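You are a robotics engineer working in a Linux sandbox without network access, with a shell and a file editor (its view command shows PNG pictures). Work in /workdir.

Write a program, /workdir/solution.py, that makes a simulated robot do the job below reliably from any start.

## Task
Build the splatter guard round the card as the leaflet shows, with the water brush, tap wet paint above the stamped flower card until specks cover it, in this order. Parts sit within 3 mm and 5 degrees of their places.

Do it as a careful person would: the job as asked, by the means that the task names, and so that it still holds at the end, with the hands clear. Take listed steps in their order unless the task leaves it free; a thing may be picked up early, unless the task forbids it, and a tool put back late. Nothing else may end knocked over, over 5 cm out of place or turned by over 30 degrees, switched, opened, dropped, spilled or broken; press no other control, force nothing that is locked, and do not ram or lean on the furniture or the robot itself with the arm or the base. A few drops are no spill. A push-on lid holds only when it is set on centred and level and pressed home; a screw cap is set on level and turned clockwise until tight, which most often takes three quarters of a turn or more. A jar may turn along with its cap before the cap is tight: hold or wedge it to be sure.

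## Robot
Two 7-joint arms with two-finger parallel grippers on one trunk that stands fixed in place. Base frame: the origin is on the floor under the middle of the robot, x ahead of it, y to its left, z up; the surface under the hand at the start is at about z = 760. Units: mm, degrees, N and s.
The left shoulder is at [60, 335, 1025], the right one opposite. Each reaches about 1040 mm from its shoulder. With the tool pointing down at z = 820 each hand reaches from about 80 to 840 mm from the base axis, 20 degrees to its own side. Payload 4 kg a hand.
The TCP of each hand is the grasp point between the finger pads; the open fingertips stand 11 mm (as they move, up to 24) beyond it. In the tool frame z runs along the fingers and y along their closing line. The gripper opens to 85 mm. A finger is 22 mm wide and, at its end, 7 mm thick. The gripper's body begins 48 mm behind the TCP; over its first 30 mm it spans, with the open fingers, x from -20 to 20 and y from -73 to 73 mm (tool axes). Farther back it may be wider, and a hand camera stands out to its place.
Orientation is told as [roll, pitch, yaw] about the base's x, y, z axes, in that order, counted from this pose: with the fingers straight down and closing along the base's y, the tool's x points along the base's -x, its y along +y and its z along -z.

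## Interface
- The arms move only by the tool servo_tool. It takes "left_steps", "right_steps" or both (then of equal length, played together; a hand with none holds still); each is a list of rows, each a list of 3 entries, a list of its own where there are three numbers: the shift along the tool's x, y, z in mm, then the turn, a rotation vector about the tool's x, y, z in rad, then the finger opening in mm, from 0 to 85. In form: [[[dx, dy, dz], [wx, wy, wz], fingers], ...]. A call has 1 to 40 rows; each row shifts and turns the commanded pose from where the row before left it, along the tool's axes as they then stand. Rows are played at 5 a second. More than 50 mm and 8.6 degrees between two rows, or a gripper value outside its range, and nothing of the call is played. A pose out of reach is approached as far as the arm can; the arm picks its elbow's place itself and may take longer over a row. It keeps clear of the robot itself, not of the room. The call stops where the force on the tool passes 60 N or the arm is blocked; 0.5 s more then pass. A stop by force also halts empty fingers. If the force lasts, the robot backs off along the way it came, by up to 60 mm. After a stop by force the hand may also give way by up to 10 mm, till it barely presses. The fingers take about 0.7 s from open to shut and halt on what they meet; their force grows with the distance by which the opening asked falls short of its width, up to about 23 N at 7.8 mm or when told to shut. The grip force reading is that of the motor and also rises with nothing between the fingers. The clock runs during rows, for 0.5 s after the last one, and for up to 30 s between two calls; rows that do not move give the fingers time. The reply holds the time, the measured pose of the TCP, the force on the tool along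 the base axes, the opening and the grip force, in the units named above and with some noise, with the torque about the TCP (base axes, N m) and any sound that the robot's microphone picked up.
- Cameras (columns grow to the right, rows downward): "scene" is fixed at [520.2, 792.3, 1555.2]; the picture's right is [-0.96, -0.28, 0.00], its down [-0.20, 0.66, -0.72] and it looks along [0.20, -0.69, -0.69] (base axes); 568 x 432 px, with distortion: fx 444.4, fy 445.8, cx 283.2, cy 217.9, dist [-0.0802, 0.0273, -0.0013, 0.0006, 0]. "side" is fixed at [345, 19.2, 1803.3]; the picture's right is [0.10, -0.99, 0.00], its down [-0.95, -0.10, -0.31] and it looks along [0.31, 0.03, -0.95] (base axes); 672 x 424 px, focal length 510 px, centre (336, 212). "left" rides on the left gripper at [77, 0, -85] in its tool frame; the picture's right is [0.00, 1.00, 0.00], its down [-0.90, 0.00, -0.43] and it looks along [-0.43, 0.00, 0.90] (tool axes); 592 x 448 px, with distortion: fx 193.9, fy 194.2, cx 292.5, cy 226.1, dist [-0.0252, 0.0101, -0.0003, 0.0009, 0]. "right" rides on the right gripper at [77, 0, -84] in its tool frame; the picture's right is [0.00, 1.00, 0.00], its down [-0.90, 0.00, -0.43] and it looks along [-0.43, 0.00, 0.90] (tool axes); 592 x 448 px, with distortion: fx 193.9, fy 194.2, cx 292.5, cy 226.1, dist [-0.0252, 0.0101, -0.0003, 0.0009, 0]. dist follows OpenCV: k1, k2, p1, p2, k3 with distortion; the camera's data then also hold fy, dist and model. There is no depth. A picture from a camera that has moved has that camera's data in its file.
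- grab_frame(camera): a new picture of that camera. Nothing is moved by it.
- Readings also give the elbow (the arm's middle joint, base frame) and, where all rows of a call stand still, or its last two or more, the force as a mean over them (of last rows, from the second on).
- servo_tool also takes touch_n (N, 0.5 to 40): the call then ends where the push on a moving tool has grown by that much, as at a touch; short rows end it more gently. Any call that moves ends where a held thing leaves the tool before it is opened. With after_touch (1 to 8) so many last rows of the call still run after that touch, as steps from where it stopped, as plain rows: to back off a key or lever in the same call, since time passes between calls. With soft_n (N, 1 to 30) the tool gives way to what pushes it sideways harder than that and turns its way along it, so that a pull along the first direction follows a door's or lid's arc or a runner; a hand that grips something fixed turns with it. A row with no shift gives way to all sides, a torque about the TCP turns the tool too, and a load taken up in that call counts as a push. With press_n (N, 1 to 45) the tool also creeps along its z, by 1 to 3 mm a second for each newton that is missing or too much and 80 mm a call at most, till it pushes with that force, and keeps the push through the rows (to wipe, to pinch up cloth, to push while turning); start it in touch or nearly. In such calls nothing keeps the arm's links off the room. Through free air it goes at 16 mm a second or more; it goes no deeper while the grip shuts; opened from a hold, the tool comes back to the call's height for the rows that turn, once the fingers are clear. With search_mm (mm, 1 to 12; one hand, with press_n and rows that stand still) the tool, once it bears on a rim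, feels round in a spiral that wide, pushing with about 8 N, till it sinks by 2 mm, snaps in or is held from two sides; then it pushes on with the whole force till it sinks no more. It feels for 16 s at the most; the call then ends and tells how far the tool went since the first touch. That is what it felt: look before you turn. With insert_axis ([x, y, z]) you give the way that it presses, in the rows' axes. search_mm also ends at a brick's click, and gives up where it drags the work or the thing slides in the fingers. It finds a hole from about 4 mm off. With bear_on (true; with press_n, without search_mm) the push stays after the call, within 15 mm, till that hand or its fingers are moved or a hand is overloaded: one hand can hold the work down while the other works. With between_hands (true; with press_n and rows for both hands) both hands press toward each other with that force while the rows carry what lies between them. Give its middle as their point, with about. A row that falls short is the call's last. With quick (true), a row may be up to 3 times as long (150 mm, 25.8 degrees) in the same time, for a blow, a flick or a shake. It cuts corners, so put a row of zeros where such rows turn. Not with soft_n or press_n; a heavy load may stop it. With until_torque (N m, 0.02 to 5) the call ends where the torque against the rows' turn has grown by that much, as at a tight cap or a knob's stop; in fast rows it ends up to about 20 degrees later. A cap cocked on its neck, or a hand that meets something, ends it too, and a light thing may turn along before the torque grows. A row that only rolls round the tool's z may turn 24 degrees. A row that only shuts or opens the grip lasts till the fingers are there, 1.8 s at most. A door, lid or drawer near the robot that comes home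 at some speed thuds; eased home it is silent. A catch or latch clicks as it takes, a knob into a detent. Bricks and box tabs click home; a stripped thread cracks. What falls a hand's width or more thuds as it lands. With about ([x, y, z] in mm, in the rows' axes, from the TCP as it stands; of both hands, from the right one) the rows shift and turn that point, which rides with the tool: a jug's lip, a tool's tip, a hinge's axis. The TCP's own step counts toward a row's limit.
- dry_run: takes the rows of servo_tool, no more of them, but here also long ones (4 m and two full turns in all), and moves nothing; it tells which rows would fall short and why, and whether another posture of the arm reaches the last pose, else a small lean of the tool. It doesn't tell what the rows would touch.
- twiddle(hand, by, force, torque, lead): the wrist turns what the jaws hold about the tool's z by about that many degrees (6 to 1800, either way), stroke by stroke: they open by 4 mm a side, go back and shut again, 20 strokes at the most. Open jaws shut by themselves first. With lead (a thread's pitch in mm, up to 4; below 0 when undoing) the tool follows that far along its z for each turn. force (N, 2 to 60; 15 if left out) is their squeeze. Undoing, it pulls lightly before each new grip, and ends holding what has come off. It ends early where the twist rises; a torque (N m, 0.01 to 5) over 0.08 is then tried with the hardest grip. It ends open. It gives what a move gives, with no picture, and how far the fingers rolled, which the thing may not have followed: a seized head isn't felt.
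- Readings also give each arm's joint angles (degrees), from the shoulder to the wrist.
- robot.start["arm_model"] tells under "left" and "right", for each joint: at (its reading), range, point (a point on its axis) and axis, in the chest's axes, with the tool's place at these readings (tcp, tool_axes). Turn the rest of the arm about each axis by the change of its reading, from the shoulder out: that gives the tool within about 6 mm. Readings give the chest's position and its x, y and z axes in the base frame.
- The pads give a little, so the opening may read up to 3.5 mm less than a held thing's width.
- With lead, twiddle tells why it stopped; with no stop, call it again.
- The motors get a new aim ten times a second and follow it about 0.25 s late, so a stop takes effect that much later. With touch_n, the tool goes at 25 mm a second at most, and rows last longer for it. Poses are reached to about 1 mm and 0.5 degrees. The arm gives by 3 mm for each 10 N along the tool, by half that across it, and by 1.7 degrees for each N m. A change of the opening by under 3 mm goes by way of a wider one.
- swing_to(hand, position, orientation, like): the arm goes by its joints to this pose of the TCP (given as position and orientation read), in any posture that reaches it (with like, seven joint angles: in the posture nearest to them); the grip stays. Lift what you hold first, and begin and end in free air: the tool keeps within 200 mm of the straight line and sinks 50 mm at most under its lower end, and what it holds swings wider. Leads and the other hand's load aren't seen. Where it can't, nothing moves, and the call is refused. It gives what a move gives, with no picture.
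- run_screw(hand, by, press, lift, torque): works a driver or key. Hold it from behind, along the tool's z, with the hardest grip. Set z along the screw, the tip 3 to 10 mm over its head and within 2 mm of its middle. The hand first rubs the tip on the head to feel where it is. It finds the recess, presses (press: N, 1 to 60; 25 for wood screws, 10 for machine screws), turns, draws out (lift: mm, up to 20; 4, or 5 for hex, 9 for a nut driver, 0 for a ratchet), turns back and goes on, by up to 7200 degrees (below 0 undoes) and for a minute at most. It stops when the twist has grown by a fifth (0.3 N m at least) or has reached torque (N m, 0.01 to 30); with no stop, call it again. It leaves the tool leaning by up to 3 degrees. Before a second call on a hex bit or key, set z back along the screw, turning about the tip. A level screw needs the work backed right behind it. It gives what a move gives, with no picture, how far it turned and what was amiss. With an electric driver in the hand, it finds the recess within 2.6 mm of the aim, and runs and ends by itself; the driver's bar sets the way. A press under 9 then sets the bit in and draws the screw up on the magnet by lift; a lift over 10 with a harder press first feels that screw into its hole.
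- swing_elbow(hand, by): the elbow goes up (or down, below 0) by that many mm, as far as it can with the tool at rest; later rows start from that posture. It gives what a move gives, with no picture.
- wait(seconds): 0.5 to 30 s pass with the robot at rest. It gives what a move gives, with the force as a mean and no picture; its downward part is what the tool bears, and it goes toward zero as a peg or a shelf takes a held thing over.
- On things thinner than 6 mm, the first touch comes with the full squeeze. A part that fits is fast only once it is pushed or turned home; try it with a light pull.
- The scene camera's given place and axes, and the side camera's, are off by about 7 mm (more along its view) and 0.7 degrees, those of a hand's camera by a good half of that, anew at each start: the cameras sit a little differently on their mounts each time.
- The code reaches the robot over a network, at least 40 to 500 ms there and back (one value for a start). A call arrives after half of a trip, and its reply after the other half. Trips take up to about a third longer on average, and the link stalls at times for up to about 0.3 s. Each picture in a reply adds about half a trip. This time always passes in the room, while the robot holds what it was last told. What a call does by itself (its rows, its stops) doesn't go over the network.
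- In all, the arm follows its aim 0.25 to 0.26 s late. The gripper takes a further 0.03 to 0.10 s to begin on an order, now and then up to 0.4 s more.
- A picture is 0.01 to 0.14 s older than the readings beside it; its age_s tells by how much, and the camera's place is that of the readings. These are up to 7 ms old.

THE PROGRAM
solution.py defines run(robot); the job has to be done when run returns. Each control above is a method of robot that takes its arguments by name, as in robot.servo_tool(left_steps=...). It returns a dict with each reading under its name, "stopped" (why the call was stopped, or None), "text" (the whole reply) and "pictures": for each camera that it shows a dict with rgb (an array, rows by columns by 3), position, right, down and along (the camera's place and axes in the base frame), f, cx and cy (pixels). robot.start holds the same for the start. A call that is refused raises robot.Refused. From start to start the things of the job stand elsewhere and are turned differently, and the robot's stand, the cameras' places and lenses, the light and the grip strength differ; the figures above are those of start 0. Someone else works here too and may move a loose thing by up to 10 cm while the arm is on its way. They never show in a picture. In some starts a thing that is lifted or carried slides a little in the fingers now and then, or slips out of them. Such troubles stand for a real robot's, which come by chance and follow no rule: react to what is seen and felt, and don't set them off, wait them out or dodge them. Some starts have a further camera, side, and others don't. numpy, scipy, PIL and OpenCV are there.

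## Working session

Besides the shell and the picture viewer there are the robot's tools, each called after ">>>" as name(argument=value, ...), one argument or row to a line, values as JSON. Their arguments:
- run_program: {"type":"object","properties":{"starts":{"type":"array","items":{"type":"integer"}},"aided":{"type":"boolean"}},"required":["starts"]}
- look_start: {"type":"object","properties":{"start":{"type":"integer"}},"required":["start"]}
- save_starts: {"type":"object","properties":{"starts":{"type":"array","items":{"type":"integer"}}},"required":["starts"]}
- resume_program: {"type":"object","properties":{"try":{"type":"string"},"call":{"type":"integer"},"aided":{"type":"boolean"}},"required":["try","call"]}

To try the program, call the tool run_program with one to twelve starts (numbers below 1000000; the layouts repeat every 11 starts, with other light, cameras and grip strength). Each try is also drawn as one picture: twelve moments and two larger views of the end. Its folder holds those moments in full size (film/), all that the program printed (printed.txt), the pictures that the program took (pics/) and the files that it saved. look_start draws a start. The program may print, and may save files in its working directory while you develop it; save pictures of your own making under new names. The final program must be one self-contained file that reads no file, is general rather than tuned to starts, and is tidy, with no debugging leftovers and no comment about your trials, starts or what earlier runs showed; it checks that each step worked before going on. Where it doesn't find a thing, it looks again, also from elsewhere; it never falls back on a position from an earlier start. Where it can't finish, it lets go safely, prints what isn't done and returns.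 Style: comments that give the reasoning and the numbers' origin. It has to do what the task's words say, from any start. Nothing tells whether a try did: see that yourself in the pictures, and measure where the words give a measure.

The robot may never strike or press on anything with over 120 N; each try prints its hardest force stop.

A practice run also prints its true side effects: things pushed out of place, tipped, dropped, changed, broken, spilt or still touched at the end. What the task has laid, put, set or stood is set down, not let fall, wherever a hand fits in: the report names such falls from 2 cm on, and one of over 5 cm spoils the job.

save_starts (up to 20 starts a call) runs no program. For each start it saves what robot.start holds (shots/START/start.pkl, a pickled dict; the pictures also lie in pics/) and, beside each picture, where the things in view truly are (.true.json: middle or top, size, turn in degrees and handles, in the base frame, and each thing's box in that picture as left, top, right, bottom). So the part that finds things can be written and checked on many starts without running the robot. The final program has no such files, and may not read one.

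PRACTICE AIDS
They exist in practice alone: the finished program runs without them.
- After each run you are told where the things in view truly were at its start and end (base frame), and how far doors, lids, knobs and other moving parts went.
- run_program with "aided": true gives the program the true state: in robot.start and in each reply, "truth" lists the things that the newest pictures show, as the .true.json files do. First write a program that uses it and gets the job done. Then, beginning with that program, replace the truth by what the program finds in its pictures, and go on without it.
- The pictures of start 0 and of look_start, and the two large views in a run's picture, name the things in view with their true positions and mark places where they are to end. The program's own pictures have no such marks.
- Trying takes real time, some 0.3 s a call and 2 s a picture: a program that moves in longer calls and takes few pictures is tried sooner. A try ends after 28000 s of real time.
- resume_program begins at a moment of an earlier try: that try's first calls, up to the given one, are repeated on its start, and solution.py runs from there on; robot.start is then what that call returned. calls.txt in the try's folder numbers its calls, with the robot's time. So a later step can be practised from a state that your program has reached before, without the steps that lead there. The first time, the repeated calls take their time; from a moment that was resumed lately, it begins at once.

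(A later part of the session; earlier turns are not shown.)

```bash
cd /workdir; cat src/40_parts.py; cat dev/t_spot.py; cat dev/common.py; cat dev/main_f.py; cat dev/mk.sh; cat dev/t_abs.py
```

```text
# ---------------------------------------------------------------- the things
# Their sizes were measured beforehand, the details in close pictures by the hand cameras.

BOARD_TOP = TABLE + 9
SPAN = 80.0              # from the rail's middle to each post


def tenon_and_pin(s):
    return s.block((-4.9, -4.9, -40), (4.9, 4.9, -30)).barrel(Z, 30, 39, 4).barrel(Z, 39, 43, 4, 3).rim(43 * Z, Z, 3)


def post_shape():
    """28 square and 60 tall, a 3.6 groove down each side, a square tenon below, a pin on top."""
    s, half, lip = Shape("post", "wood", 4), 14, 1.8
    for u, v in ((X, Y), (Y, -X), (-X, -Y), (-Y, X)):
        s.solid(lip * (u + v) - 30 * Z, half * (u + v) + 29.4 * Z)
        s.line(half * (u + v) - 30 * Z, half * (u + v) + 28 * Z, u, v)
        for a, b in ((u, v), (v, u)):
            s.line(half * a + lip * b - 30 * Z, half * a + lip * b + 28 * Z, a, -b, DARK)
            for z, up, out, gap in ((-30, -Z, half, lip), (29.6, Z, 13.7, 2.2)):      # the top edges are chamfered
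                s.line(out * a + gap * b + z * Z, out * (a + b) + z * Z, up, a)
                s.line(6 * a + gap * b + z * Z, half * a + gap * b + z * Z, up, -b, DARK)
    return tenon_and_pin(s.solid((-5, -5, -30), (5, 5, 30)))


def board_shape():
    """The parts board: two post holders, slotted blocks for three panels, two cradles for the rod."""
    s = Shape("board", "wood", 7, proof=0.45).block((-115, -115, -9), (115, 115, 0))
    for side in (1, -1):
        s.block((70 * side - 16, -34, 0), (70 * side + 16, -2, 12)).rim([70 * side, -18, 12], Z, 5.4, "hole")
        s.solid((60 * side - 4, -111, 0), (60 * side + 4, -90, 18), (1, 1, 5))
        for y in (100, 62, 24):
            s.solid((45 * side - 10, y - 9, 0), (45 * side + 10, y + 9, 14))
    return s


def long_panel_shape():
    """208 by 73; at +x a tongue that passes over the rail, near -x the notch for the rod."""
    outline = [(-104, -36.5), (96, -36.5), (96, -21.5), (104, -21.5), (104, 36.5),
               (-64.2, 36.5), (-64.2, 18), (-75.2, 18), (-75.2, 36.5), (-104, 36.5)]
    s = Shape("long panel", "any", 5).prism(outline, -1.5, 1.5, (X, Z, Y))
    s.solid((-104, -1.5, -36.5), (96, 1.5, 18)).solid((-64, -1.5, -21.5), (104, 1.5, 36.5))
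    return s.solid((-104, -1.5, 17), (-75, 1.5, 36.5))


def palette_shape():
    """170 by 80, in four columns of wells. The tops of its walls are brighter than anything beside them."""
    s = Shape("palette", "any", 5).solid((-85, -40, -15), (85, 40, 0))
    for side in (1, -1):
        s.line((-81, 40 * side, 0), (81, 40 * side, 0), Z, side * Y, DARK)
        for x in (85, 43.5, 2, -39.5):
            s.line((x * side, -36, 0), (x * side, 36, 0), Z, side * X, DARK)
    return s.spot("crimson", (-33, 20, -11), (-35, 30, -10), (-10, 28, -10))


# The rail's frame is the guard's: on its top face, x away from the card, y along it.
RAIL = Shape("rail", "teal", 5).block((-14, -97, -14), (14, 97, 0))
RAIL.square_hole(0, SPAN, 0, 5.1).square_hole(0, -SPAN, 0, 5.1)
POST = post_shape()
POST_ENDS = tenon_and_pin(Shape("post's ends", "wood", 2).solid((-14, -14, -29.9), (14, 14, 29.9)))
SHORT = Shape("short panel", "any", 4).block((-74.5, -1.5, -29.5), (74.5, 1.5, 29.5))
LONG = long_panel_shape()
for panel, half in ((SHORT, 65), (LONG, 90)):
    panel.spot("tinted", *itertools.product(np.linspace(-half, half, 4), [0], (-22, 0, 22)))
BRACE = Shape("brace", "wood", 5).block((-97, -12, -5), (97, 12, 5))
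for end, face in itertools.product((SPAN, -SPAN), (Z, -Z)):
    BRACE.rim(end * X + 5 * face, face, 4.25, "hole")
ROD = Shape("rod", "any", 5, ("greenish", 92.5)).barrel(X, -92, 92, 5).barrel(X, 92, 104, 9).barrel(X, -104, -92, 9)
for end in (X, -X):
    ROD.rim(103.5 * end, end, 8.5).rim(92 * end, -end, 8.5)
ROD.spot("teal", 98 * X, -98 * X)
BRUSH = Shape("brush", "any", 4, ("black", 52.5), proof=0.66)
BRUSH.barrel(X, -51, 62, 6.5).barrel(X, 62, 80, 6.5, 5).barrel(X, 80, 95, 5, 2)
BRUSH.rim(52 * X, X, 6.5, "collar", 32).rim(-51 * X, -X, 6, n=24)
BRUSH.spot("dark", 58 * X, 70 * X, 80 * X, 88 * X).spot("fair", -45 * X, -15 * X, 15 * X, 40 * X)
BOARD = board_shape()
CARD = Shape("card", "paper", 6, proof=0.78).solid((-108, -44.5, -0.4), (108, 44.5, 0))
for side in (1, -1):
    CARD.line((-108, 44.5 * side, 0), (108, 44.5 * side, 0), Z, side * Y, DARK)
    CARD.line((108 * side, -44.5, 0), (108 * side, 44.5, 0), Z, side * X, DARK)
PALETTE = palette_shape()
JAR = Shape("jar", "any", 5).rim([0, 0, 82], Z, 29.6, n=36)     # of clear glass, so only its mouth shows
JAR.solid((-35, -20, 0), (35, 20, 82)).solid((-20, -35, 0), (20, 35, 82)).solid((-29, -29, 0), (29, 29, 82))
# The leaflet stands just behind the rail and leans back by 17 degrees.
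LEAFLET = Shape("leaflet", "any", 5).solid((0, -135, 0), (1, 295, 292))
BEHIND_RAIL = shift(23, 0, -14) @ turn(Y, 17)

# Where the leaflet has the parts, in the rail's frame.
PLACES = {
    "left post": shift(0, SPAN, 30),
    "right post": shift(0, -SPAN, 30),
    "back": level(0, 0, 29.5, 90),
    "left side": shift(-110.3, SPAN, 22.5),
    "right side": shift(-110.3, -SPAN, 22.5),
    "top": level(0, 0, 65, 90),
    "bar": level(-180, 0, 45.5, 90),
}

exec(open('/workdir/dev/common.py').read())
from multiprocessing import Pool
def load(d):
    E={h:Eye() for h in OTHER}
    if 'shots' in d:
        r=pickle.load(open(d+'/start.pkl','rb'))
        return [Picture(r['pictures'][h],E[h],85,[(readpose(r,h),finger_boxes(85)),(readpose(r,OTHER[h]),hand_boxes(85,4))],readpose(r,h)@CAMERA) for h in OTHER]
    return [pic(os.path.basename(d)+'/../'+os.path.basename(d),n,E) for n in (1,2)]
def one(d):
    try: P=load(d)
    except Exception as e: return d+' '+repr(e)
    for p in P: p.eye.balance([p])
    relief = Relief(P, (450, -450), (1050, 650), 4); o=[]
    for c,T in relief.candidates(RAIL, shift(z=MAT + 14), range(-45, 46, 3), 4):
        T,s=fit(RAIL, T, P, (6, 20, 2, 0.2, 0.2, 3), (16, 10, 5, 3, 2))
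        e=[fit(RAIL, T, [p], (6, 20, 2, 0.2, 0.2, 3), (16, 10, 5, 3, 2))[1] for p in P]
        o.append(f'({T[0,3]:.0f},{T[1,3]:.0f},{heading(T[:3,0]):.0f}) {c:.2f} {s:.2f} {e[0]:.2f} {e[1]:.2f} |')
    return d[-12:]+' '+' '.join(o)
if __name__=='__main__':
  with Pool(8) as p:
    for o in p.map(one,sum((sorted(glob.glob('/workdir/'+a)) for a in sys.argv[1:]),[])): print(o)
import pickle,time,sys,glob,os
sys.path.insert(0,'/workdir/dev')
from mont import mont
for _f in sorted(glob.glob('/workdir/src/[1-8]*.py')): exec(compile(open(_f).read(),_f,'exec'))
np.set_printoptions(precision=2,suppress=True,linewidth=170)
def readpose(r,h): return pose(r[h+'_position'],Rotation.from_euler('xyz',r[h+'_orientation'],degrees=True).as_matrix()@np.diag([-1,1,-1.]))
def oldpic(f,eye):
    r=pickle.load(open(f,'rb'));h=list(r['pictures'])[0]
    if 'read' in r: return Picture(r['pictures'][h],eye,r['read'][h+'_gripper_width'],[(readpose(r['read'],k),hand_boxes(max(0,r['read'][k+'_gripper_width']),4)[:(-5 if k==h else 99)]) for k in SHOULDER],readpose(r['read'],h)@CAMERA)
    p=Picture(r['pictures'][h],eye,85);p.hands=[(p.stated@inv(CAMERA),finger_boxes(85))];return p
def draw(p,items,size=360,others=(),pad=12,centre=None,half=None):
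    q=np.vstack([p.project(apply(T,s.edges[:,:3])) for s,T in items])
    q=np.clip(q,0,[591,447]);c=(q.min(0)+q.max(0))/2;r=(q.max(0)-q.min(0)).max()/2+pad
    if centre is not None: c=p.project(np.array(centre,float));r=half
    k=size/(2*r);M=np.array([[k,0,-(c[0]-r)*k],[0,k,-(c[1]-r)*k]])
    im=cv2.warpAffine(np.clip(p.balanced(),0,255).astype(np.uint8)[...,::-1].copy(),M,(size,size),flags=cv2.INTER_CUBIC)
    for s,T in items:
        e,o=edges_in_view(s,T,p,others)
        for a,kind in zip(p.project(apply(T,e[:,:3]))@M[:,:2].T+M[:,2],e[:,12]): cv2.circle(im,(int(a[0]*8),int(a[1]*8)),7,(0,0,255) if kind!=2 else (0,255,0),-1,cv2.LINE_AA,3)
    return im
def log(*a): print(*[np.round(x, 2) if isinstance(x, float) else x for x in a])
def brief(T): return f"{np.round(T[:3,3],1)} rpy{np.round(Rotation.from_matrix(T[:3,:3]).as_euler('xyz',degrees=True),1)}"
def state(f):
    d=pickle.load(open(f,'rb')); E={h:Eye() for h in OTHER}
    for h in E: E[h].mount,E[h].gain=d['eyes'][h]
    return d,E
def pic(run,n,E):
    f=glob.glob(f'/workdir/runs/{run}*/p{n:03d}.pkl')[0]; r=pickle.load(open(f,'rb')); p=oldpic(f,E[list(r['pictures'])[0]]); p.truth=r.get('truth'); p.read=r['read']; return p
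def show(ims,cols,name='a'):
    f=f'/workdir/view/{name}.png'
    if os.path.exists(f): os.remove(f)
    cv2.imwrite(f,mont(ims,cols))
class Fake:
    def __init__(s,read): s.start=read; s.n=0
def job(statefile,read,src='/workdir/dev/job_a.py'):
    exec(open(src).read(),globals()); j=Job(Fake(read)); j.restore(statefile); return j
def survey_data(n,run='052'):
    R=f'{run}_start{n}'; d,E=state(f'/workdir/runs/{R}/a.state'); P={h:[] for h in OTHER}; tr={}
    for f in sorted(glob.glob(f'/workdir/runs/{R}/p*.pkl'))[2:]:
        p=pic(R,int(os.path.basename(f)[1:-4]),E); P['left' if p.eye is E['left'] else 'right'].append(p)
        for t in p.truth: tr[t['name'],tuple(np.round(np.array(t['centre'])/8))]=t
    return d,P,list(tr.values())
def eyes_of(R):
    f=f'/workdir/runs/{R}/eyes.state'
    if not os.path.exists(f):
        E={h:Eye() for h in OTHER}; P={h:[] for h in OTHER}; rail=None
        fs=sorted(glob.glob(f'/workdir/runs/{R}/p*.pkl'))
        for g in fs[2:16]:
            p=pic(R,int(os.path.basename(g)[1:-4]),E); P['left' if p.eye is E['left'] else 'right'].insert(0,p)
            rail=([t['centre'] for t in p.truth if 'rail' in t['name']]+[rail])[0]
        for h,m in (('left',(-190,80,0)),('right',(-190,-130,0))): E[h].balance(P[h]); calibrate(P[h],np.add(rail,m))
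        pickle.dump(dict(eyes={h:(e.mount,e.gain) for h,e in E.items()}),open(f,'wb'))
    return state(f)[1]
import traceback
_run=run
def run(robot):
    try: _run(Spy(robot))
    except Exception: log(traceback.format_exc()); raise
#!/bin/sh
# mk.sh file... : dev build
cd /workdir; cat src/[1-9]*.py dev/devkit.py "$@" > solution.py; python3 -m py_compile solution.py
exec(open('/workdir/dev/common.py').read())
import re
V=lambda l:np.array(re.search(r'\[(.*?)\]',l)[1].replace(',',' ').split(),float)
for d in sorted(glob.glob(f'/workdir/runs/{sys.argv[1]}_start*')):
    f=glob.glob(d+'/bar_*.state')
    if not f: continue
    home=state(f[0])[0]['rest']['home']; o=[]
    for l in open(d+'/log.txt'):
        if l.startswith('plan rod'): o.append(l.split('rpy')[1][:18])
        if l.startswith('  guard ['): g=V(l)
        if l.startswith('  right sees'): both=float(l.split()[-1])>.35
        if l.startswith('  drift'): dr=V(l); T=home@nudge(g if both else dr)
        if l.startswith('  sits bar'): o.append((T@PLACES['bar']@nudge(V(l)))[:2,3].round(1))
    S=home@nudge(dr); print(d[-3:],'home',home[:2,3].round(1),round(heading(home[:3,0]),2),'steady',S[:2,3].round(1),round(heading(S[:3,0]),2),*o)
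```

```bash
cd /workdir; python3 dev/last_cards.py 080; cat dev/last_cards.py
```

```text
import sys,glob,cv2,numpy as np
ims=[]
for d in sorted(glob.glob(f'/workdir/runs/{sys.argv[1]}_start*')):
    f=sorted(glob.glob(d+'/card*.png'))
    if f:
        im=cv2.imread(f[-1])[30:-30,90:-90].copy(); cv2.putText(im,d.split('start')[-1],(20,40),0,0.7,(0,0,0),2); ims.append(im)
while len(ims)%6: ims.append(ims[0]*0)
cv2.imwrite('/workdir/view/a.png',np.vstack([np.hstack(ims[i:i+6]) for i in range(0,len(ims),6)]))
```

View /workdir/view/a.png

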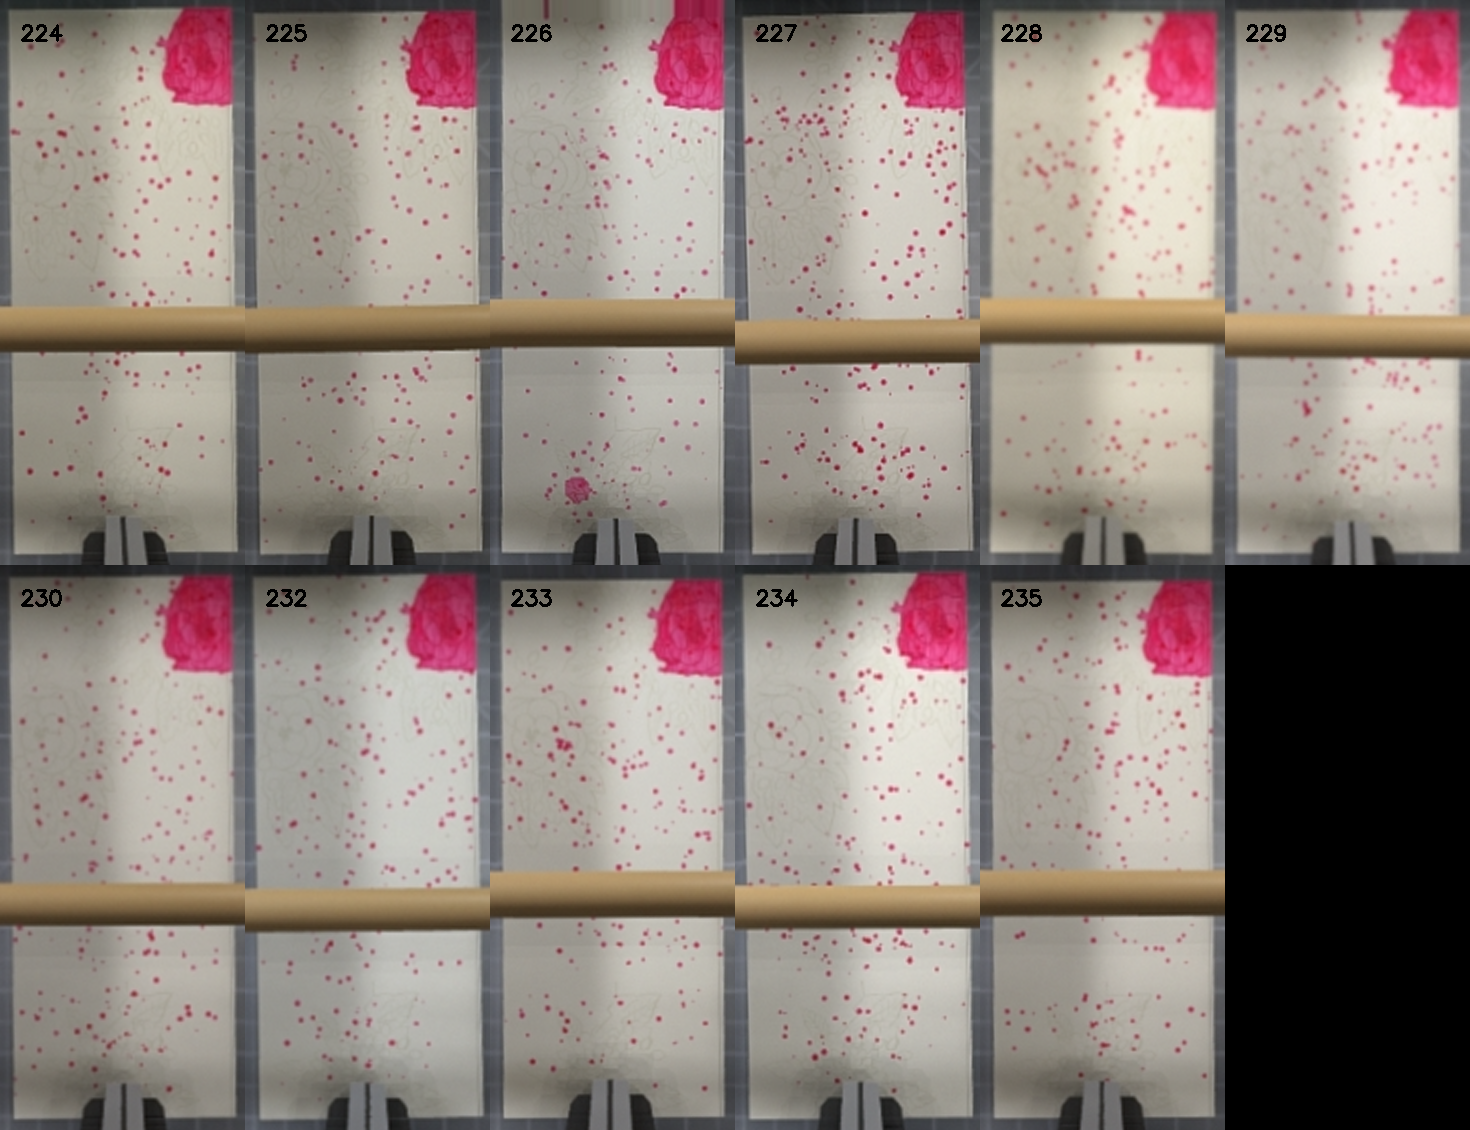

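```bash
cd /workdir; cat src/80_paint.py src/90_run.py
```

```text
# ---------------------------------------------------------------- spattering the card

# The knocks work the brush down across the pads, so it starts 3 above their middle.
PEN = jaws(tips_at((0, 0, -3), X, 13), X, -Y)
ASIDE = (-40, 125)      # from the card's middle: where a drop from the brush does no harm
TIP = 107.0         # the tuft's end in the brush's frame
# The arms follow rows at 5 a second by about two thirds, so 82 mm each way knock
# the brush's head smartly on one open finger and on the other, 36 from the middle.
STROKE = 82 * np.array([0.5, -1, 1, -1, 1, -1, 1, -1, 1, -0.4, 0, 0, 0])
KNOCK, CLAMP = 69, 58       # where along the brush the right hand taps its head, and where it holds it
# The card is judged in 6 by 3 cells, each 34 by 26.
CELLS = plane_grid(34 * np.arange(-2.5, 3), 26 * np.arange(-1, 2), 0)[..., :2]
ENOUGH, ENOUGH_EACH = 160, 3
MOST_LOADS = 14     # twice what that takes as a rule


def on_brush(T):
    return Grasp(T, 13, 29, 0, T, True)


def fork(x):
    """The right hand round the brush's head, one finger above it and one below."""
    return jaws((x, 0, 0), Y, -Z) @ shift(z=4)


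def nozzle_shift(B, picture):
    """How far the brush stands out beyond pose B, by where its black nozzle ends in the tuft; nan if not seen."""
    xs = np.arange(-25, 25, 0.5)
    # The nozzle is only 4 thick, so five lines side by side are searched for 11 mm of black, then 5 of pink or white.
    lines = plane_grid(93.5 + xs, np.arange(-2, 3), 0)[:, :, None, [0, 2, 1]] + np.outer(np.arange(-11.5, 6), X)
    pink = sample(picture.map("log"), picture.project(apply(B, lines))) @ [2, -1, 0]
    nozzle, tuft = pink[..., :11].max(2), pink[..., -5:].min(2)
    best = np.unravel_index((tuft - 1.5 * nozzle - 0.01 * np.abs(xs)[:, None]).argmax(), tuft.shape)
    log("  nozzle", xs[best[0]], tuft[best] - nozzle[best])
    return xs[best[0]] if tuft[best] - nozzle[best] > 0.5 else np.nan


def spray(aim):
    """The specks to expect in each cell from one round of taps: some 25, in a slanting cloud 21 short of the tip."""
    return 6 * np.exp(-0.5 * (((CELLS - aim - (-21, 0)) @ turn(Z, -36)[:2, :2] / (33, 18)) ** 2).sum(-1))


class Painter(Builder):
    """The left hand holds the brush like a pen and taps its head between the open fingers of the right."""

    def __init__(self, robot):
        super().__init__(robot)
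        self.specks = np.zeros(CELLS.shape[:2])
        self.loads = 0
        self.dip_depth = 0.0

    def card_frame(self):
        return level(*self.card.T[:2, 3], MAT + 0.4, heading(self.rail.T[:3, 0]))

    def dab(self, x, height):
        """The left hand's pose with the tuft over the pink paint: steep enough for the well, with the wrist bent."""
        tip = apply(self.palette.T, (x - 11, 27, 0))
        return level(*tip[:2], MAT + height, -35) @ turn(Y, 65) @ shift(-TIP) @ inv(self.brush.T)

    def load_brush(self):
        """Rub the wet tuft in the paint, whose top is about 6 above the mat."""
        self.confirm(self.palette, [self.look("left")])
        rub = [self.dab(x, 5 - self.dip_depth) for x in (-2.5, 2.5) * 6]
        self.move("left", self.dab(0, 27), HOLD, *rub, self.dab(0, 50), step=10)
        self.loads += 1

    def hands_at(self, B, at=KNOCK, stroke=0.0):
        """Both hands' poses for the brush at B, with the fork that much lower than the brush's head."""
        poses = {"left": B @ inv(self.brush.T), "right": B @ fork(at)}
        # Shaken hard at full stretch, the right arm sinks; there the left one does more of the stroke.
        share = 0.5 - 0.25 * ramp(np.linalg.norm(poses["right"][:3, 3] - SHOULDER["right"]), 820, 970)
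        for hand, way in (("left", (1 - share) * stroke * B[:3, 2]), ("right", -share * stroke * B[:3, 2])):
            # Each arm swings from its shoulder, as a nearly straight wrist can't keep up.
            T, arm = poses[hand], poses[hand][:3, 3] - SHOULDER[hand]
            swung = Rotation.from_rotvec(np.cross(arm, way) / (arm @ arm)).as_matrix()
            poses[hand] = pose(T[:3, 3] + way, swung @ T[:3, :3])
        return poses

    def tapping_pose(self, aim):
        """The brush with its tip over the aim, as low as the guard lets the hands swing.

        Its heading suits both wrists; pitch and roll lean the stroke 20 degrees
        toward the back panel, so that paint flung upward stays within the guard.
        """
        points = self.obstacles("left", other_hand=False)
        for height in range(130, 230, 5):
            B = self.card_frame() @ level(*aim, height, -55) @ turn(Y, 11) @ turn(X, -16) @ shift(-TIP)
            sweep = (self.hands_at(B, stroke=s) for s in STROKE.max() * np.linspace(0.85, -0.85, 7))
            if all(min(self.room(T["right"], 85, points), self.room(T["left"], 13, points, self.brush, 0)) > 18
                   for T in sweep):
                break
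        log("  tap pose", aim, height)
        return B

    def into_fork(self, B):
        goals = self.hands_at(B)
        moves = [("right", goals["right"] @ shift(z=-90), 85), ("left", goals["left"])]
        leftward = goals["left"][1, 3] > self.aim["left"][1, 3]
        for move in moves[::-1] if leftward else moves:     # so that the arms don't cross
            self.travel(*move)
        self.move("right", goals["right"], *REST)

    def out_of_fork(self):
        """The right hand draws back, and the left one takes the brush over the palette."""
        self.move("right", self.aim["right"] @ shift(z=-90), 0)
        self.travel("left", self.dab(0, 60))

    def move_both(self, poses, tolerance=6, **options):
        stopped = self.go_both({hand: [T[hand] for T in poses] + REST for hand in OTHER}, **options)
        self.check_holds()
        if stopped or any(max(apart(poses[-1][hand], self.measured(hand))) > tolerance for hand in OTHER):
            raise Trouble(f"the hands were held up: {stopped or 'out of reach'}")

    def carry_to(self, B, at=KNOCK):
        """Both hands together, in equal short steps so that the head stays between the fingers."""
        now = self.where(self.brush)
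        n = int(apart(now, B)[0] // 25) + 1
        self.move_both([self.hands_at(shift(*(1 - k / n) * (now - B)[:3, 3]) @ B, at) for k in range(1, n + 1)])

    def regrip(self, squeeze=False):
        """The right hand holds the head, which sets the brush straight, while the left grips it anew."""
        self.carry_to(self.tapping_pose(ASIDE), CLAMP)
        self.grip("right", self.brush, on_brush(fork(CLAMP)))
        self.brush.T = self.brush.T @ shift(np.nan_to_num(nozzle_shift(self.where(self.brush), self.look("right"))))
        log("  held", true_brush(self))
        self.move("left", self.where(self.brush) @ PEN, *REST, step=5)
        if squeeze:     # the full grip on the barrel wets the tuft
            self.move("left", 0, *REST, 20.5)
        self.grip("left", self.brush, on_brush(PEN))
        self.move("right", 85, *REST)

    def tap(self, aim):
        B = self.tapping_pose(aim)
        self.into_fork(B)
        self.carry_to(B)
        # If the brush has slid, a knock on its soft barrel would pump a blot onto the card.
        if not abs(nozzle_shift(self.where(self.brush), self.look("right"))) < 6:
            self.regrip()
            self.carry_to(B)
        log("  before", true_brush(self), self.last["left_finger_force"])
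        self.move_both([self.hands_at(B, stroke=s) for s in STROKE], 16, quick=True, step=149, swing=25)
        for hand in OTHER:      # such long rows end up to 8 off
            self.resync(hand)
        log("  after", self.last["left_finger_force"], self.look("right") and true_brush(self))

    def count_specks(self):
        """The specks in each cell, from a close look through the guard's open end."""
        frame = self.card_frame()
        views = [frame @ tool((-112, 0, height), tilt, toward, toward)
                 for height in (40, 60, 90) for tilt, toward in ((30, 0), (35, 20), (40, 25), (40, 45))]
        T = self.standpoint("right", views, 0, 8)
        if T is None:
            raise Trouble("there is no view of the card")
        self.travel("right", T)
        picture = self.look("right")
        self.confirm(self.card, [picture])
        frame = self.card_frame()
        grid = apply(frame, plane_grid(np.arange(-102, 102, 0.5), np.arange(-39, 39, 0.5), 0))
        at = picture.project(grid)
        plan = np.log(np.maximum(sample(picture.balanced(), at, cv2.INTER_CUBIC), 1) + 6)
        red, green, _ = cv2.split(cv2.GaussianBlur(plan, (0, 0), 0.8))
        # Pink wider than 4 mm is the flower or a blot. A speck is a small spot that lacks green but not red.
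        pink = (red - green > np.median(red - green) + 0.1).astype(np.uint8)
        hidden = (cv2.morphologyEx(pink, cv2.MORPH_OPEN, np.ones((9, 9), np.uint8)) > 0) | ~picture.shows(at)
        for U, boxes in self.screens():
            screened = ray_hits(apply(inv(U), picture.place), apply(inv(U), grid.reshape(-1, 3)), boxes)
            hidden |= screened.reshape(hidden.shape)
        free = ~ndimage.maximum_filter(hidden, 13)
        depth = hollow(green, 13) - 0.8 * hollow(red, 13)
        peaks = free & (depth > 0.035) & (depth == ndimage.maximum_filter(depth, 5))
        counts, shares = (image.reshape(6, 68, 3, 52).sum((1, 3)) for image in (peaks, free / (68 * 52)))
        log_specks(self, picture, frame, grid[peaks], counts, shares)
        # What the rod or the flower hides is taken to be like the card round it.
        density = ndimage.gaussian_filter(1.0 * counts, 0.6) / (ndimage.gaussian_filter(shares, 0.6) + 0.02)
        return counts + (1 - shares) * density

    def covered(self):
        return self.specks.sum() >= ENOUGH and self.specks.min() >= ENOUGH_EACH

    def spatter(self):
        """Load the brush and tap it where the card has fewest specks, round after round."""
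        if self.checked < self.mishaps and not self.brush.hand:     # a falling brush may have hit the guard
            self.build()
        self.fetch(self.brush, lambda g: 0 if g.final and g.plain[2, 0] > 0 else np.inf)
        aims = [aim for aim in itertools.product(range(-70, 101, 10), range(-24, 25, 8))
                if np.linalg.norm(apply(self.card_frame(), (*aim, 150)) - SHOULDER["right"]) < 1005]
        dry = True
        while not self.covered() and self.loads < MOST_LOADS:
            log("===== load", self.loads, dry); save(self, "load")
            if dry:     # only then, as a tuft that is full of water drops blots
                self.into_fork(self.tapping_pose(ASIDE))
                self.regrip(squeeze=True)
                self.out_of_fork()
            self.load_brush()
            self.tap(min(aims, key=lambda aim: np.exp(-(self.specks + spray(aim)) / 4).sum()))
            self.regrip()       # a round can work the brush 10 down the pads, and at 17 it would fall
            self.out_of_fork()
            before, self.specks = self.specks.sum(), self.count_specks()
            wetted, dry = dry, self.specks.sum() < before + 8
            if wetted and dry:      # the tuft did not reach the paint
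                self.dip_depth = min(self.dip_depth + 1.5, 4.5)

    def put_back(self, place):
        points = self.obstacles("right", self.brush, other_hand=False)

        def cost(grasp):        # held like a pen, it can't be laid flat
            return np.inf if grasp.final else self.fitness("right", place @ grasp.plain, grasp, points, 40)

        self.fetch(self.brush, cost, "right")
        self.set_down("right", place)
        self.confirm(self.brush, [self.look("right")])

    def paint(self):
        place = level(*self.brush.T[:3, 3], heading(self.brush.T[:3, 0]))
        self.persist(self.spatter)
        log("===== put back"); save(self, "put")
        self.persist(self.put_back, place)
        if not self.covered():
            print("Not done in full: some of the card still has few specks.")


# ---------------------------------------------------------------- the job

def run(robot):
    job = Painter(robot)
    steps = [("finding the things", job.survey), ("building the guard", job.build),
             ("spattering the card", job.paint), ("the last check of the guard", job.build)]
    try:
        while steps:
            steps[0][1]()
            print(f"Done: {steps.pop(0)[0]}.")
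    except (Trouble, robot.Refused) as trouble:
        log(traceback.format_exc())
        print(f"Giving up: {trouble}. Not done: {', '.join(name for name, _ in steps)}.")
    job.stand_clear()
```

```bash
cd /workdir; ls runs/080_start229 | grep -v '^p[0-9]' | head -60; grep -n -A40 '===== bar' runs/080_start229/log.txt | cut -c1-220 | head -90
```

```text
back_92.state
bar_194.state
calls.txt
card280.png
card309.png
card336.png
card361.png
card388.png
card414.png
card529.png
film
film.png
left_post_31.state
left_side_122.state
load_237.state
load_280.state
load_309.state
load_336.state
load_361.state
load_388.state
load_414.state
load_489.state
log.txt
lost_440.state
new280.npy
new309.npy
new336.npy
new361.npy
new388.npy
new414.npy
new529.npy
pics
printed.txt
put_529.state
right_post_67.state
right_side_145.state
solution.py
top_166.state
336:===== bar
337-SAVED bar call 194
338-plan rod 1.16 [('[-15.4   0.   15.5] rpy[180.  40. 180.]', 26)]
339-#195 t425.4  R13 [449.7, -480.0, 999.4] F[0.0, -0.1, -0.3] w85.3 q[-29, 12, -6, 103, -3, 56, 85] e1436   
340-#196 t430.4  L18 [531.3, -300.9, 843.8] F[-0.1, -0.1, -0.2] w26.3 q[58, 68, -26, 46, 70, 64, 83] e1185   
341-#197 pic left 
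342-  refit rod [ 0.27 -0.48 -0.01 -0.    0.02 -0.07] 0.84 rival []
343-#198 t432.1  L2 [542.8, -300.7, 832.5] F[-0.3, -0.6, -0.7] w26.3   
344-#199 t434.8  L10 [567.9, -302.7, 801.7] F[-0.1, 0.1, -0.4] w26.3 {'touch_n': 8.0}  
345-#200 t436.4  L2 [568.6, -303.8, 802.4] F[1.4, 0.9, 1.9] w10.0   
346-#201 t438.4  L6 [567.8, -303.1, 844.1] F[-0.1, 0.2, 0.8] w10.0   
347-#202 t443.6  L21 [596.3, 162.9, 889.6] F[0.0, 0.8, 0.0] w10.0 q[26, 60, -21, 53, 47, 98, 43] e1236   
348-#203 pic left 
349-#204 pic right 
350-  guard [ 0.05 -1.45 -0.08  0.   -0.01  0.45] 0.73
351-  right sees [0. 0. 0.] 0.0
352-  drift [ 0.22 -0.85 -0.06  0.   -0.01 -0.07]
353-  refit rod [-1.01 -0.14 -1.51  0.    0.38  0.1 ] 0.66 rival [(array([-0.6 , -0.37, -1.62, -0.01, -0.01,  0.01]), 0.73)]
354-#205 t446.7  L6 [596.2, 163.7, 859.0] F[0.0, 0.2, -0.1] w10.0   
355-#206 t449.0  L8 [596.4, 163.6, 852.0] F[0.4, 0.4, -0.3] w10.0 {'touch_n': 4.0}  
356-  peck 0 0 [ 0.61  0.37 -5.1 ]
357-#207 t450.5  L4 [596.6, 163.5, 842.8] F[-0.4, -1.2, 0.0] w10.0 {'touch_n': 5.0}  
358-  down [0.81 0.27 3.7 ]
359-#208 pic left 
360-#209 pic right 
361-  guard [ 0.98 -0.59 -0.05  0.   -0.01  0.38] 0.59
362-  right sees [0. 0. 0.] 0.0
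363-  drift [ 0.33 -0.81 -0.06  0.   -0.01 -0.01]
364-  refit rod [ 0.5  -0.08 -0.46 -0.   -0.26 -0.02] 0.79 rival []
365-  lined up [0.77 0.95 3.24]
366-#210 t453.0  L3 [596.1, 162.5, 841.1] F[1.0, 0.0, 0.5] w10.0   
367-  lined up [ 0.29 -0.2   1.41]
368-#211 t455.7  L9 [595.7, 130.6, 879.2] F[0.5, -0.1, 0.2] w26.1 q[30, 64, -20, 47, 46, 101, 43] e1213   
369-#212 pic left 
370-#213 pic right 
371-  guard [ 0.33  0.19 -0.07  0.   -0.01  0.38] 0.73
372-  right sees [0. 0. 0.] 0.0
373-  drift [ 0.33 -0.66 -0.06  0.   -0.01  0.05]
374-  refit rod [ 0.51 -0.22 -0.63  0.01 -0.4  -0.15] 0.84 rival []
375-  sits bar [ 0.51 -0.22 -0.63  0.01 -0.4  -0.15] 0.84 TRUE 
376-#214 t461.2  L17 [550.6, 178.3, 919.8] F[0.4, 0.3, -0.1] w85.0 q[20, 22, -5, 115, 42, 21, -62] e1418   
```

```bash
cd /workdir; cat src/55_grasps.py; sed -n 1,260p src/60_bench.py
```

```text
# ---------------------------------------------------------------- ways to hold each part

# T is the tool's pose in the thing's frame. It is `plain` turned by a twin: a
# turn that leaves the thing looking the same. `plain` is how the hand sits
# once the thing's frame has been renamed by that turn. With a `final` grasp
# the part can be set in. With `feel` the fingers go on until they meet the table.
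Grasp = collections.namedtuple("Grasp", "T width opening cost plain final feel", defaults=[False])


def grasps(twins, holds, upset=0.0):
    """All variants of the holds (place, along, closing, width, cost, final, feel)."""
    plains = [(jaws(place, along, side * closing), *rest) for place, along, closing, *rest in holds for side in (1, -1)]
    return [Grasp(twin @ T, width, min(width + 16, 85), cost + upset * (twin[2, 2] < 0), T, *flags)
            for T, width, cost, *flags in plains for twin in twins]


def slant(degrees, toward=X):
    return np.sin(np.radians(degrees)) * toward - np.cos(np.radians(degrees)) * Z


def tips_at(place, along, width):
    return np.array(place, float) - fingertip(width) * along


def post_holds():
    for tilt, height in itertools.product((0, 20, 32, 45, 60, 75, 90, 110, 135), (12, -3, -18)):
        along, cost = slant(tilt), abs(tilt - 32) / 90 + (12 - height) / 80
        if tilt <= 60:
            yield tips_at(height * Z + 19 * along, along, 28), along, Y, 28, cost, True
        if tilt >= 45:      # for a post that lies: the pads end 4 above the face that it lies on
            depth = (10 - 11 * abs(along[2])) / along[0]
            yield tips_at(height * Z + depth * along, along, 28), along, Y, 28, cost + 0.3, tilt <= 60
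    for tilt in (0, 25, 45, 60):
        # By the pin, with a corner of the pads: that leaves the body free for the other hand.
        corner = np.array([-11 * np.cos(np.radians(2 * tilt)), 0, 32])
        yield tips_at(corner + 11 * slant(tilt + 90), slant(tilt), 8), slant(tilt), Y, 8, 0.8 + tilt / 200, False


def panel_holds(width, places, short):
    half = width / 2
    for x, tilt, depth in itertools.product(places, (-45, -30, -15, 0, 15, 25, 35, 45), (26, 18)):
        # By the faces, with the lowest corner of the pads that far under the top edge.
        tips = (x, 0, half - depth + 11 * abs(np.sin(np.radians(tilt))))
        cost = abs(tilt) / 150 + abs(x) / 300 + (26 - depth) / 30
        yield tips_at(tips, slant(tilt), 3), slant(tilt), Y, 3, cost, not short
        if not short and depth == 26:       # a long panel that has fallen may be upside down
            yield tips_at(np.multiply(tips, (1, 1, -1)), slant(180 - tilt), 3), slant(180 - tilt), Y, 3, cost, False
    for x, face in itertools.product((-1.1 * width - 4, *places, 1.1 * width + 4), (Y, -Y)):
        # By the long edges: well within the pads, or from the table with the very tips. A panel that
        # lies on something is taken askew, so that the finger at its low edge stands flat on the table.
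        yield tips_at(x * X + 12 * face, face, width), face, Z, width, abs(x) / 200, short and x == 0
        for askew, low in [(0, Z), *itertools.product((6, 12, 20, 28), (Z, -Z))]:
            c, s, _ = bearing(askew)
            along, closing, span = c * face + s * low, c * low - s * face, c * width + 3 * s
            tips = x * X + half * low - 1.5 * face - span / 2 * closing
            yield tips_at(tips, along, span), along, closing, round(span), 1 + abs(x) / 150, False, True


def brace_holds():
    for x, tilt in itertools.product((-70, -38, 0, 38, 70), (-45, -30, -15, 0, 15, 30, 45)):
        corner, cost = 11 * abs(np.sin(np.radians(tilt))), abs(tilt) / 60 + abs(x) / 200
        yield tips_at((x, 0, corner - 3.5), slant(tilt), 24), slant(tilt), Y, 24, cost, False
        along = turn(X, -90)[:3, :3] @ slant(tilt)
        yield tips_at((x, corner - 10, 0), along, 10), along, Z, 10, cost, False
    # Only a slanted hand reaches the pins. It holds the brace level across two opposite edges.
    across = unit([0, -24, 10])
    for x, tilt in ((0, 0), (0, 30), (0, -30), (-25, 35), (25, -35)):
        along = turn(X, -22.6)[:3, :3] @ slant(tilt)
        yield tips_at(x * X + 15 * along, along, 26), along, across, 26, abs(tilt) / 150 + abs(x) / 100, True


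def round_holds(places, width, depth):
    for x, tilt in itertools.product(places, (-40, -20, 0, 20, 40)):
        tips = (x, 0, 11 * abs(np.sin(np.radians(tilt))) - depth)
        yield tips_at(tips, slant(tilt), width), slant(tilt), Y, width, abs(tilt) / 80 + abs(x) / 200, x == 0


FLIPS = [np.eye(4), turn(X, 180), turn(Y, 180), turn(Z, 180)]
ROLLS = [turn(X, a) for a in range(0, 360, 20)]
GRASPS = {
    POST: grasps([turn(Z, a) for a in range(0, 360, 90)], post_holds()),
    SHORT: grasps(FLIPS, panel_holds(59, (-50, 0, 50), True), upset=0.6),
    LONG: grasps(FLIPS[:1], panel_holds(73, (-40, 10, 40, 70), False)),
    BRACE: grasps(FLIPS, brace_holds(), upset=2.5),
    ROD: grasps(ROLLS, round_holds((-35, 0, 35, 70), 10, 10)),
    # For tapping, the brush lies along the fingers like a pen.
    BRUSH: grasps(ROLLS, [*round_holds((-25, 52), 13, 4.5), (tips_at((0, 0, 0), X, 13), X, Y, 13, 0, True)]),
}


# ---------------------------------------------------------------- handling things

SLIDE = 22      # how far a thing may slide in the fingers and still be held: the width of a pad
# Ways to a goal: straight there, or that far over its higher end and drawn back that far toward the robot.
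DETOURS = [(None, 0), (0, 0), (30, 0), (60, 0), (30, 80), (100, 0), (100, 80), (60, 160), (150, 0), (150, 160)]


class Thing:
    """A shape at pose T: in the base frame, or in the tool frame of the hand that holds it."""

    def __init__(self, shape, T):
        self.shape, self.T = shape, T
        self.hand = self.grasp = None
        self.lost = False       # then T is only where it was last
        self.failures = 0


@functools.lru_cache(maxsize=None)
def hand_skin(opening):
    return skin(hand_boxes(opening, 2), 11.0)


def cheapest(costs, n):
    return sorted((c for c in costs if c[0] < 50), key=first)[:n]


def meeting(spot, clearance, left, right):
    """Cost and pose of a thing at which the two hands can both have their grasp on it."""
    if any(gap(a.T @ shift(z=-back), hand_boxes(a.width + 16, 3), apply(b.T, hand_skin(b.width))) < clearance
           for back in (0, 35) for a, b in ((left, right), (right, left))):
        return np.inf, None
    # The hands point at each other across the robot's middle, and both a little ahead or down.
    own = jaws((0, 0, 0), left.T[:3, 2] + right.T[:3, 2] + 0.01 * left.T[:3, 0], right.T[:3, 2] - left.T[:3, 2])
    best = np.inf, None
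    for pitch, roll, ahead in itertools.product((0, 30, 60), (-25, 0, 25), (0, 70)):
        H = shift(*spot) @ shift(ahead) @ turn(X, roll) @ jaws((0, 0, 0), slant(pitch), Y) @ inv(own)
        cost = strain("left", H @ left.T) + strain("right", H @ right.T) + ahead / 700
        cost += sum(10 * max((H @ g.T)[2, 2] + 0.2, 0) for g in (left, right))     # no hand from below
        best = min(best, (cost, H), key=first)
    return best


class Bench(Arms):
    """The arms among the things on the table."""

    def __init__(self, robot):
        super().__init__(robot)
        self.things = []
        self.home = self.board = None       # home: the rail's pose at the start
        self.light = 11.4       # 1.6 short of the brush's width gives about 5 N

    def add(self, shape, T):
        self.things.append(Thing(shape, T))
        return self.things[-1]

    def where(self, thing):
        return self.measured(thing.hand) @ thing.T if thing.hand else thing.T

    def load(self, hand):
        return next((thing for thing in self.things if thing.hand == hand), None)

    def floor(self, place):
        """The height of the board, the mat or the table there. The mat reaches 304 and 234 from the rail's middle."""
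        if self.board and np.abs(apply(inv(self.board.T), place)[:2]).max() < 115:
            return BOARD_TOP
        x, y, _ = apply(inv(self.home), place)
        return MAT if x > -304 and y > -234 else TABLE

    def screens(self, *but):
        """What may hide a thing from a camera."""
        return [(self.where(t), t.shape.cores) for t in self.things
                if t not in but and not t.lost and t.shape not in (LEAFLET, CARD)]

    # ------------------------------------------------------------ keeping clear

    def obstacles(self, hand, *but, other_hand=True):
        """Points on all that this hand could run into."""
        holders = (None, OTHER[hand]) if other_hand else (None,)
        clouds = [apply(self.where(t), t.shape.skin) for t in self.things
                  if t not in but and not t.lost and t.shape is not CARD and t.hand in holders]
        if other_hand:
            clouds.append(apply(self.aim[OTHER[hand]], hand_skin(round(self.opening(OTHER[hand])))))
        return np.vstack(clouds)

    def room(self, T, opening, points, load=None, slide=SLIDE):
        """The least distance of a hand at T, and of its load, from the points and the table."""
        bodies = [(T, hand_boxes(round(opening)))]
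        if load:        # as it hangs, and as it would after a slide down the pads
            bodies += [(T @ shift(-k * T[2, 0], 0, -k * T[2, 2]) @ load.T, load.shape.boxes) for k in (0, slide)]
        return min(min(gap(U, boxes, points), lowest(U, boxes) - self.floor(U[:3, 3])) for U, boxes in bodies)

    def route(self, hand, goal):
        """The lowest way to the goal that stays 15 clear of everything, or as clear as its ends are."""
        start, points, load = self.aim[hand], self.obstacles(hand), self.load(hand)
        opening = self.opening(hand) if load else self.order[hand]
        ends = [(T[:3, 3], self.room(T, opening, points, load)) for T in (start, goal)]
        best = -np.inf, None
        for up, back in DETOURS:
            way = [goal]
            if up is not None:
                top, near = max(start[2, 3], goal[2, 3]) + up, max(start[0, 3], goal[0, 3]) - back
                way = [shift(min(near - T[0, 3], 0), 0, top - T[2, 3]) @ T for T in (start, goal)] + way
            spare = np.inf
            for T, _, _ in self.path(hand, way, 25, 8)[1:]:
                need = min([15] + [room - 1 + 0.1 * np.linalg.norm(T[:3, 3] - at) for at, room in ends])
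                spare = min(spare, self.room(T, opening, points, load) - need, 3 - min(strain(hand, T), 10))
                if spare <= best[0]:
                    break
            best = max(best, (spare, way), key=first)
            if spare >= 0:
                break
        log("  tight route", hand, best[0]) if best[0] < 0 else None
        if best[0] < -12:
            raise Trouble(f"the {hand} hand has no clear way")
        return best[1]

    def move(self, hand, *way, **options):
        """A move that nothing should stop."""
        stopped = self.go(hand, *way, **options)
        self.check_holds()
        if stopped:
            raise Trouble(f"the {hand} hand was stopped: {stopped}")

    def check_holds(self):
        for hand in OTHER:
            thing = self.load(hand)
            if thing and (self.opening(hand) < 1 or self.last[hand + "_finger_force"] < 1.2):
                # The call ends a few rows after the loss, so the thing fell farther back on the way.
                back = (self.came_from[hand] - self.measured(hand))[:2, 3]
                back = unit(back) * min(np.linalg.norm(back) / 2, 160)
                thing.T, thing.hand, thing.lost = shift(*back) @ self.where(thing), None, True
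                self.go(hand, self.order[hand] + 6)
                raise Trouble(f"the {thing.shape.name} left the {hand} hand")

    def travel(self, hand, goal, opening=None):
        """The arm picks its own elbow, which can wander down to the table or run a joint to its end."""
        for remedy in (None, self.raise_elbow, self.park):
            if remedy:
                remedy(hand)
            try:
                way = self.route(hand, goal)
            except Trouble:     # the other hand may be what blocks it
                self.park(OTHER[hand])
                way = self.route(hand, goal)
            self.move(hand, *way, *([] if opening is None else [opening]), *REST)
            if max(apart(goal, self.measured(hand))) < 6:
                if self.last[hand + "_elbow"][2] < TABLE + 280:
                    self.raise_elbow(hand)
                return
        raise Trouble(f"the {hand} arm does not reach")

    def standpoint(self, hand, poses, opening, clearance):
        """The first of the poses that is clear and easy for the arm, else the easiest clear one, else None."""
        points, load = self.obstacles(hand), self.load(hand)
        for T in sorted(poses, key=lambda T: max(strain(hand, T), 0.6)):
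            if strain(hand, T) < 1.3 and self.room(T, opening, points, load) > clearance:
                return T
        return None

    def park(self, hand):
        """To free air on the hand's own side, where the arm can swing back to its usual posture."""
        side, twist = np.sign(SHOULDER[hand][1]), np.clip(self.twist[hand], -60, 60)
        spot = tool((450, 480 * side, 1000), 10, 0, twist)
        self.move(hand, *self.route(hand, spot), HOLD)
        if not self.untangle(hand):
            # A wrist that is the wrong way round rights itself if it is straightened and the elbow raised.
            self.move(hand, *self.route(hand, tool((550, 480 * side, 1000), 45, 15 * side, twist)), HOLD)
            self.raise_elbow(hand, 400)
            self.move(hand, *self.route(hand, spot), HOLD)

    def make_way(self, hand):
        if self.aim[hand][1, 3] * np.sign(SHOULDER[hand][1]) < 400:
            self.park(hand)

    def settle(self, hand, goal, tolerance=0.7):
        """Each move ends a little off, so repeat it until the fingers stand evenly round the goal."""
        for _ in range(4):
            off = np.abs(apply(inv(goal), self.measured(hand)[:3, 3]))
            if off[1] < tolerance and off.max() < 2 * tolerance:
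                break
            self.move(hand, goal, *REST)

    # ------------------------------------------------------------ choosing grasps

    def fitness(self, hand, T, grasp, points, lift):
        """The cost of standing at T with this grasp, coming in along the fingers and going up; inf if it can't."""
        if T[2, 2] > 0.05:
            return np.inf
        height = min(lowest(T, hand_boxes(w)) for w in (grasp.width, grasp.opening)) - self.floor(apply(T, 15 * Z))
        cost = max(strain(hand, T), strain(hand, shift(z=lift) @ T)) if height > 0.5 else np.inf
        if cost > 1.3:
            return np.inf
        boxes = hand_boxes(grasp.opening, 3)
        room = min(gap(T @ shift(z=-back), boxes, points) for back in (0, 25, 55))
        return cost + max(8 - room, 0) / 5 + max(5 - height, 0) / 5 if room > 1 else np.inf

    def pick_cost(self, hand, thing, grasp, points):
        """Where other things stand close, the fingers go in less wide open."""
        best = np.inf, grasp
        for play, extra in ((7, 0.8), (11, 0.3), (16, 0)):
            grasp = grasp._replace(opening=min(grasp.width + play, 85))
            cost = self.fitness(hand, thing.T @ grasp.T, grasp, points, 60) + grasp.cost + extra
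            if cost >= best[0]:
                break
            best = cost, grasp
        return best

    def meeting(self, thing, taker, grasp, held, clearance=6, height=880):
        """Things change hands low and near where they were picked up, but never over the guard."""
        spot = 500, np.clip(self.where(thing)[1, 3] - 20, -150, self.home[1, 3] - 170), height
        return meeting(spot, clearance, **{taker: grasp, OTHER[taker]: held})

    def offer(self, thing, taker, grasp):
        """Hold the thing out to the other hand."""
        held, points = thing.grasp._replace(T=inv(thing.T)), self.obstacles(taker, other_hand=False)
        for height in range(860, 1000, 20):
            H = self.meeting(thing, taker, grasp, held, 2, height)[1]
            if H is None:
                raise Trouble(f"the {thing.shape.name} sits badly in the hand")
            if all(self.room(H @ g.T, g.opening, points, load) > 20 for g, load in ((held, thing), (grasp, None))):
                break
        self.make_way(taker)
        self.travel(thing.hand, H @ held.T)

    def plan(self, thing, ends, last):
        """The cheapest chain of (hand, grasp) that leaves the thing in the hand `last`.

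        `ends` gives the cost of each grasp for what is to be done next. An arm near
        the end of a joint costs 1, a change of hands 1.5, and over 12 is not worth a try.
        """
        every, other = GRASPS[thing.shape], OTHER[last]
        starts = {hand: [] for hand in OTHER}
        if thing.hand:
            starts[thing.hand] = [(0.0, thing.grasp._replace(T=inv(thing.T), plain=inv(thing.T)))]
        else:
            points = self.obstacles(last, thing, other_hand=False)
            ground = min(self.floor(thing.T[:3, 3]), lowest(thing.T, thing.shape.boxes) + 1)
            points = points[points[:, 2] > ground + 0.5]
            starts = {hand: cheapest([self.pick_cost(hand, thing, g, points) for g in every], 150) for hand in OTHER}
        plains = {id(g.plain): g for g in every + [g for _, g in starts[last] if thing.hand]}
        final = {key: ends(g) for key, g in plains.items()}
        finals = cheapest([(final[id(g.plain)] + g.cost, g) for g in every if not g.feel], 48)
        best = min([(cost + final[id(g.plain)], [g]) for cost, g in starts[last]] + [(12.0, [])], key=first)

        def hand_over(best, chains):
            longer = [(a + b + 1.5, [*chain, end]) for a, chain in chains for b, end in finals]
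            for cost, chain in sorted(longer, key=first):
                if cost < best[0]:
                    best = min(best, (cost + self.meeting(thing, last, chain[-1], chain[-2])[0], chain), key=first)
            return best

        best = hand_over(best, [(cost, [g]) for cost, g in starts[other]])
        for cost, g in starts[last][:4] if best[0] > 6 else []:     # to the other hand and back
            chains = [(cost + 1.5 + m.cost + self.meeting(thing, other, m, g)[0], [g, m]) for m in every if not m.feel]
            best = hand_over(best, cheapest(chains, 8))
        if not best[1]:
            if not thing.hand:
                self.drag_clear(thing)
```

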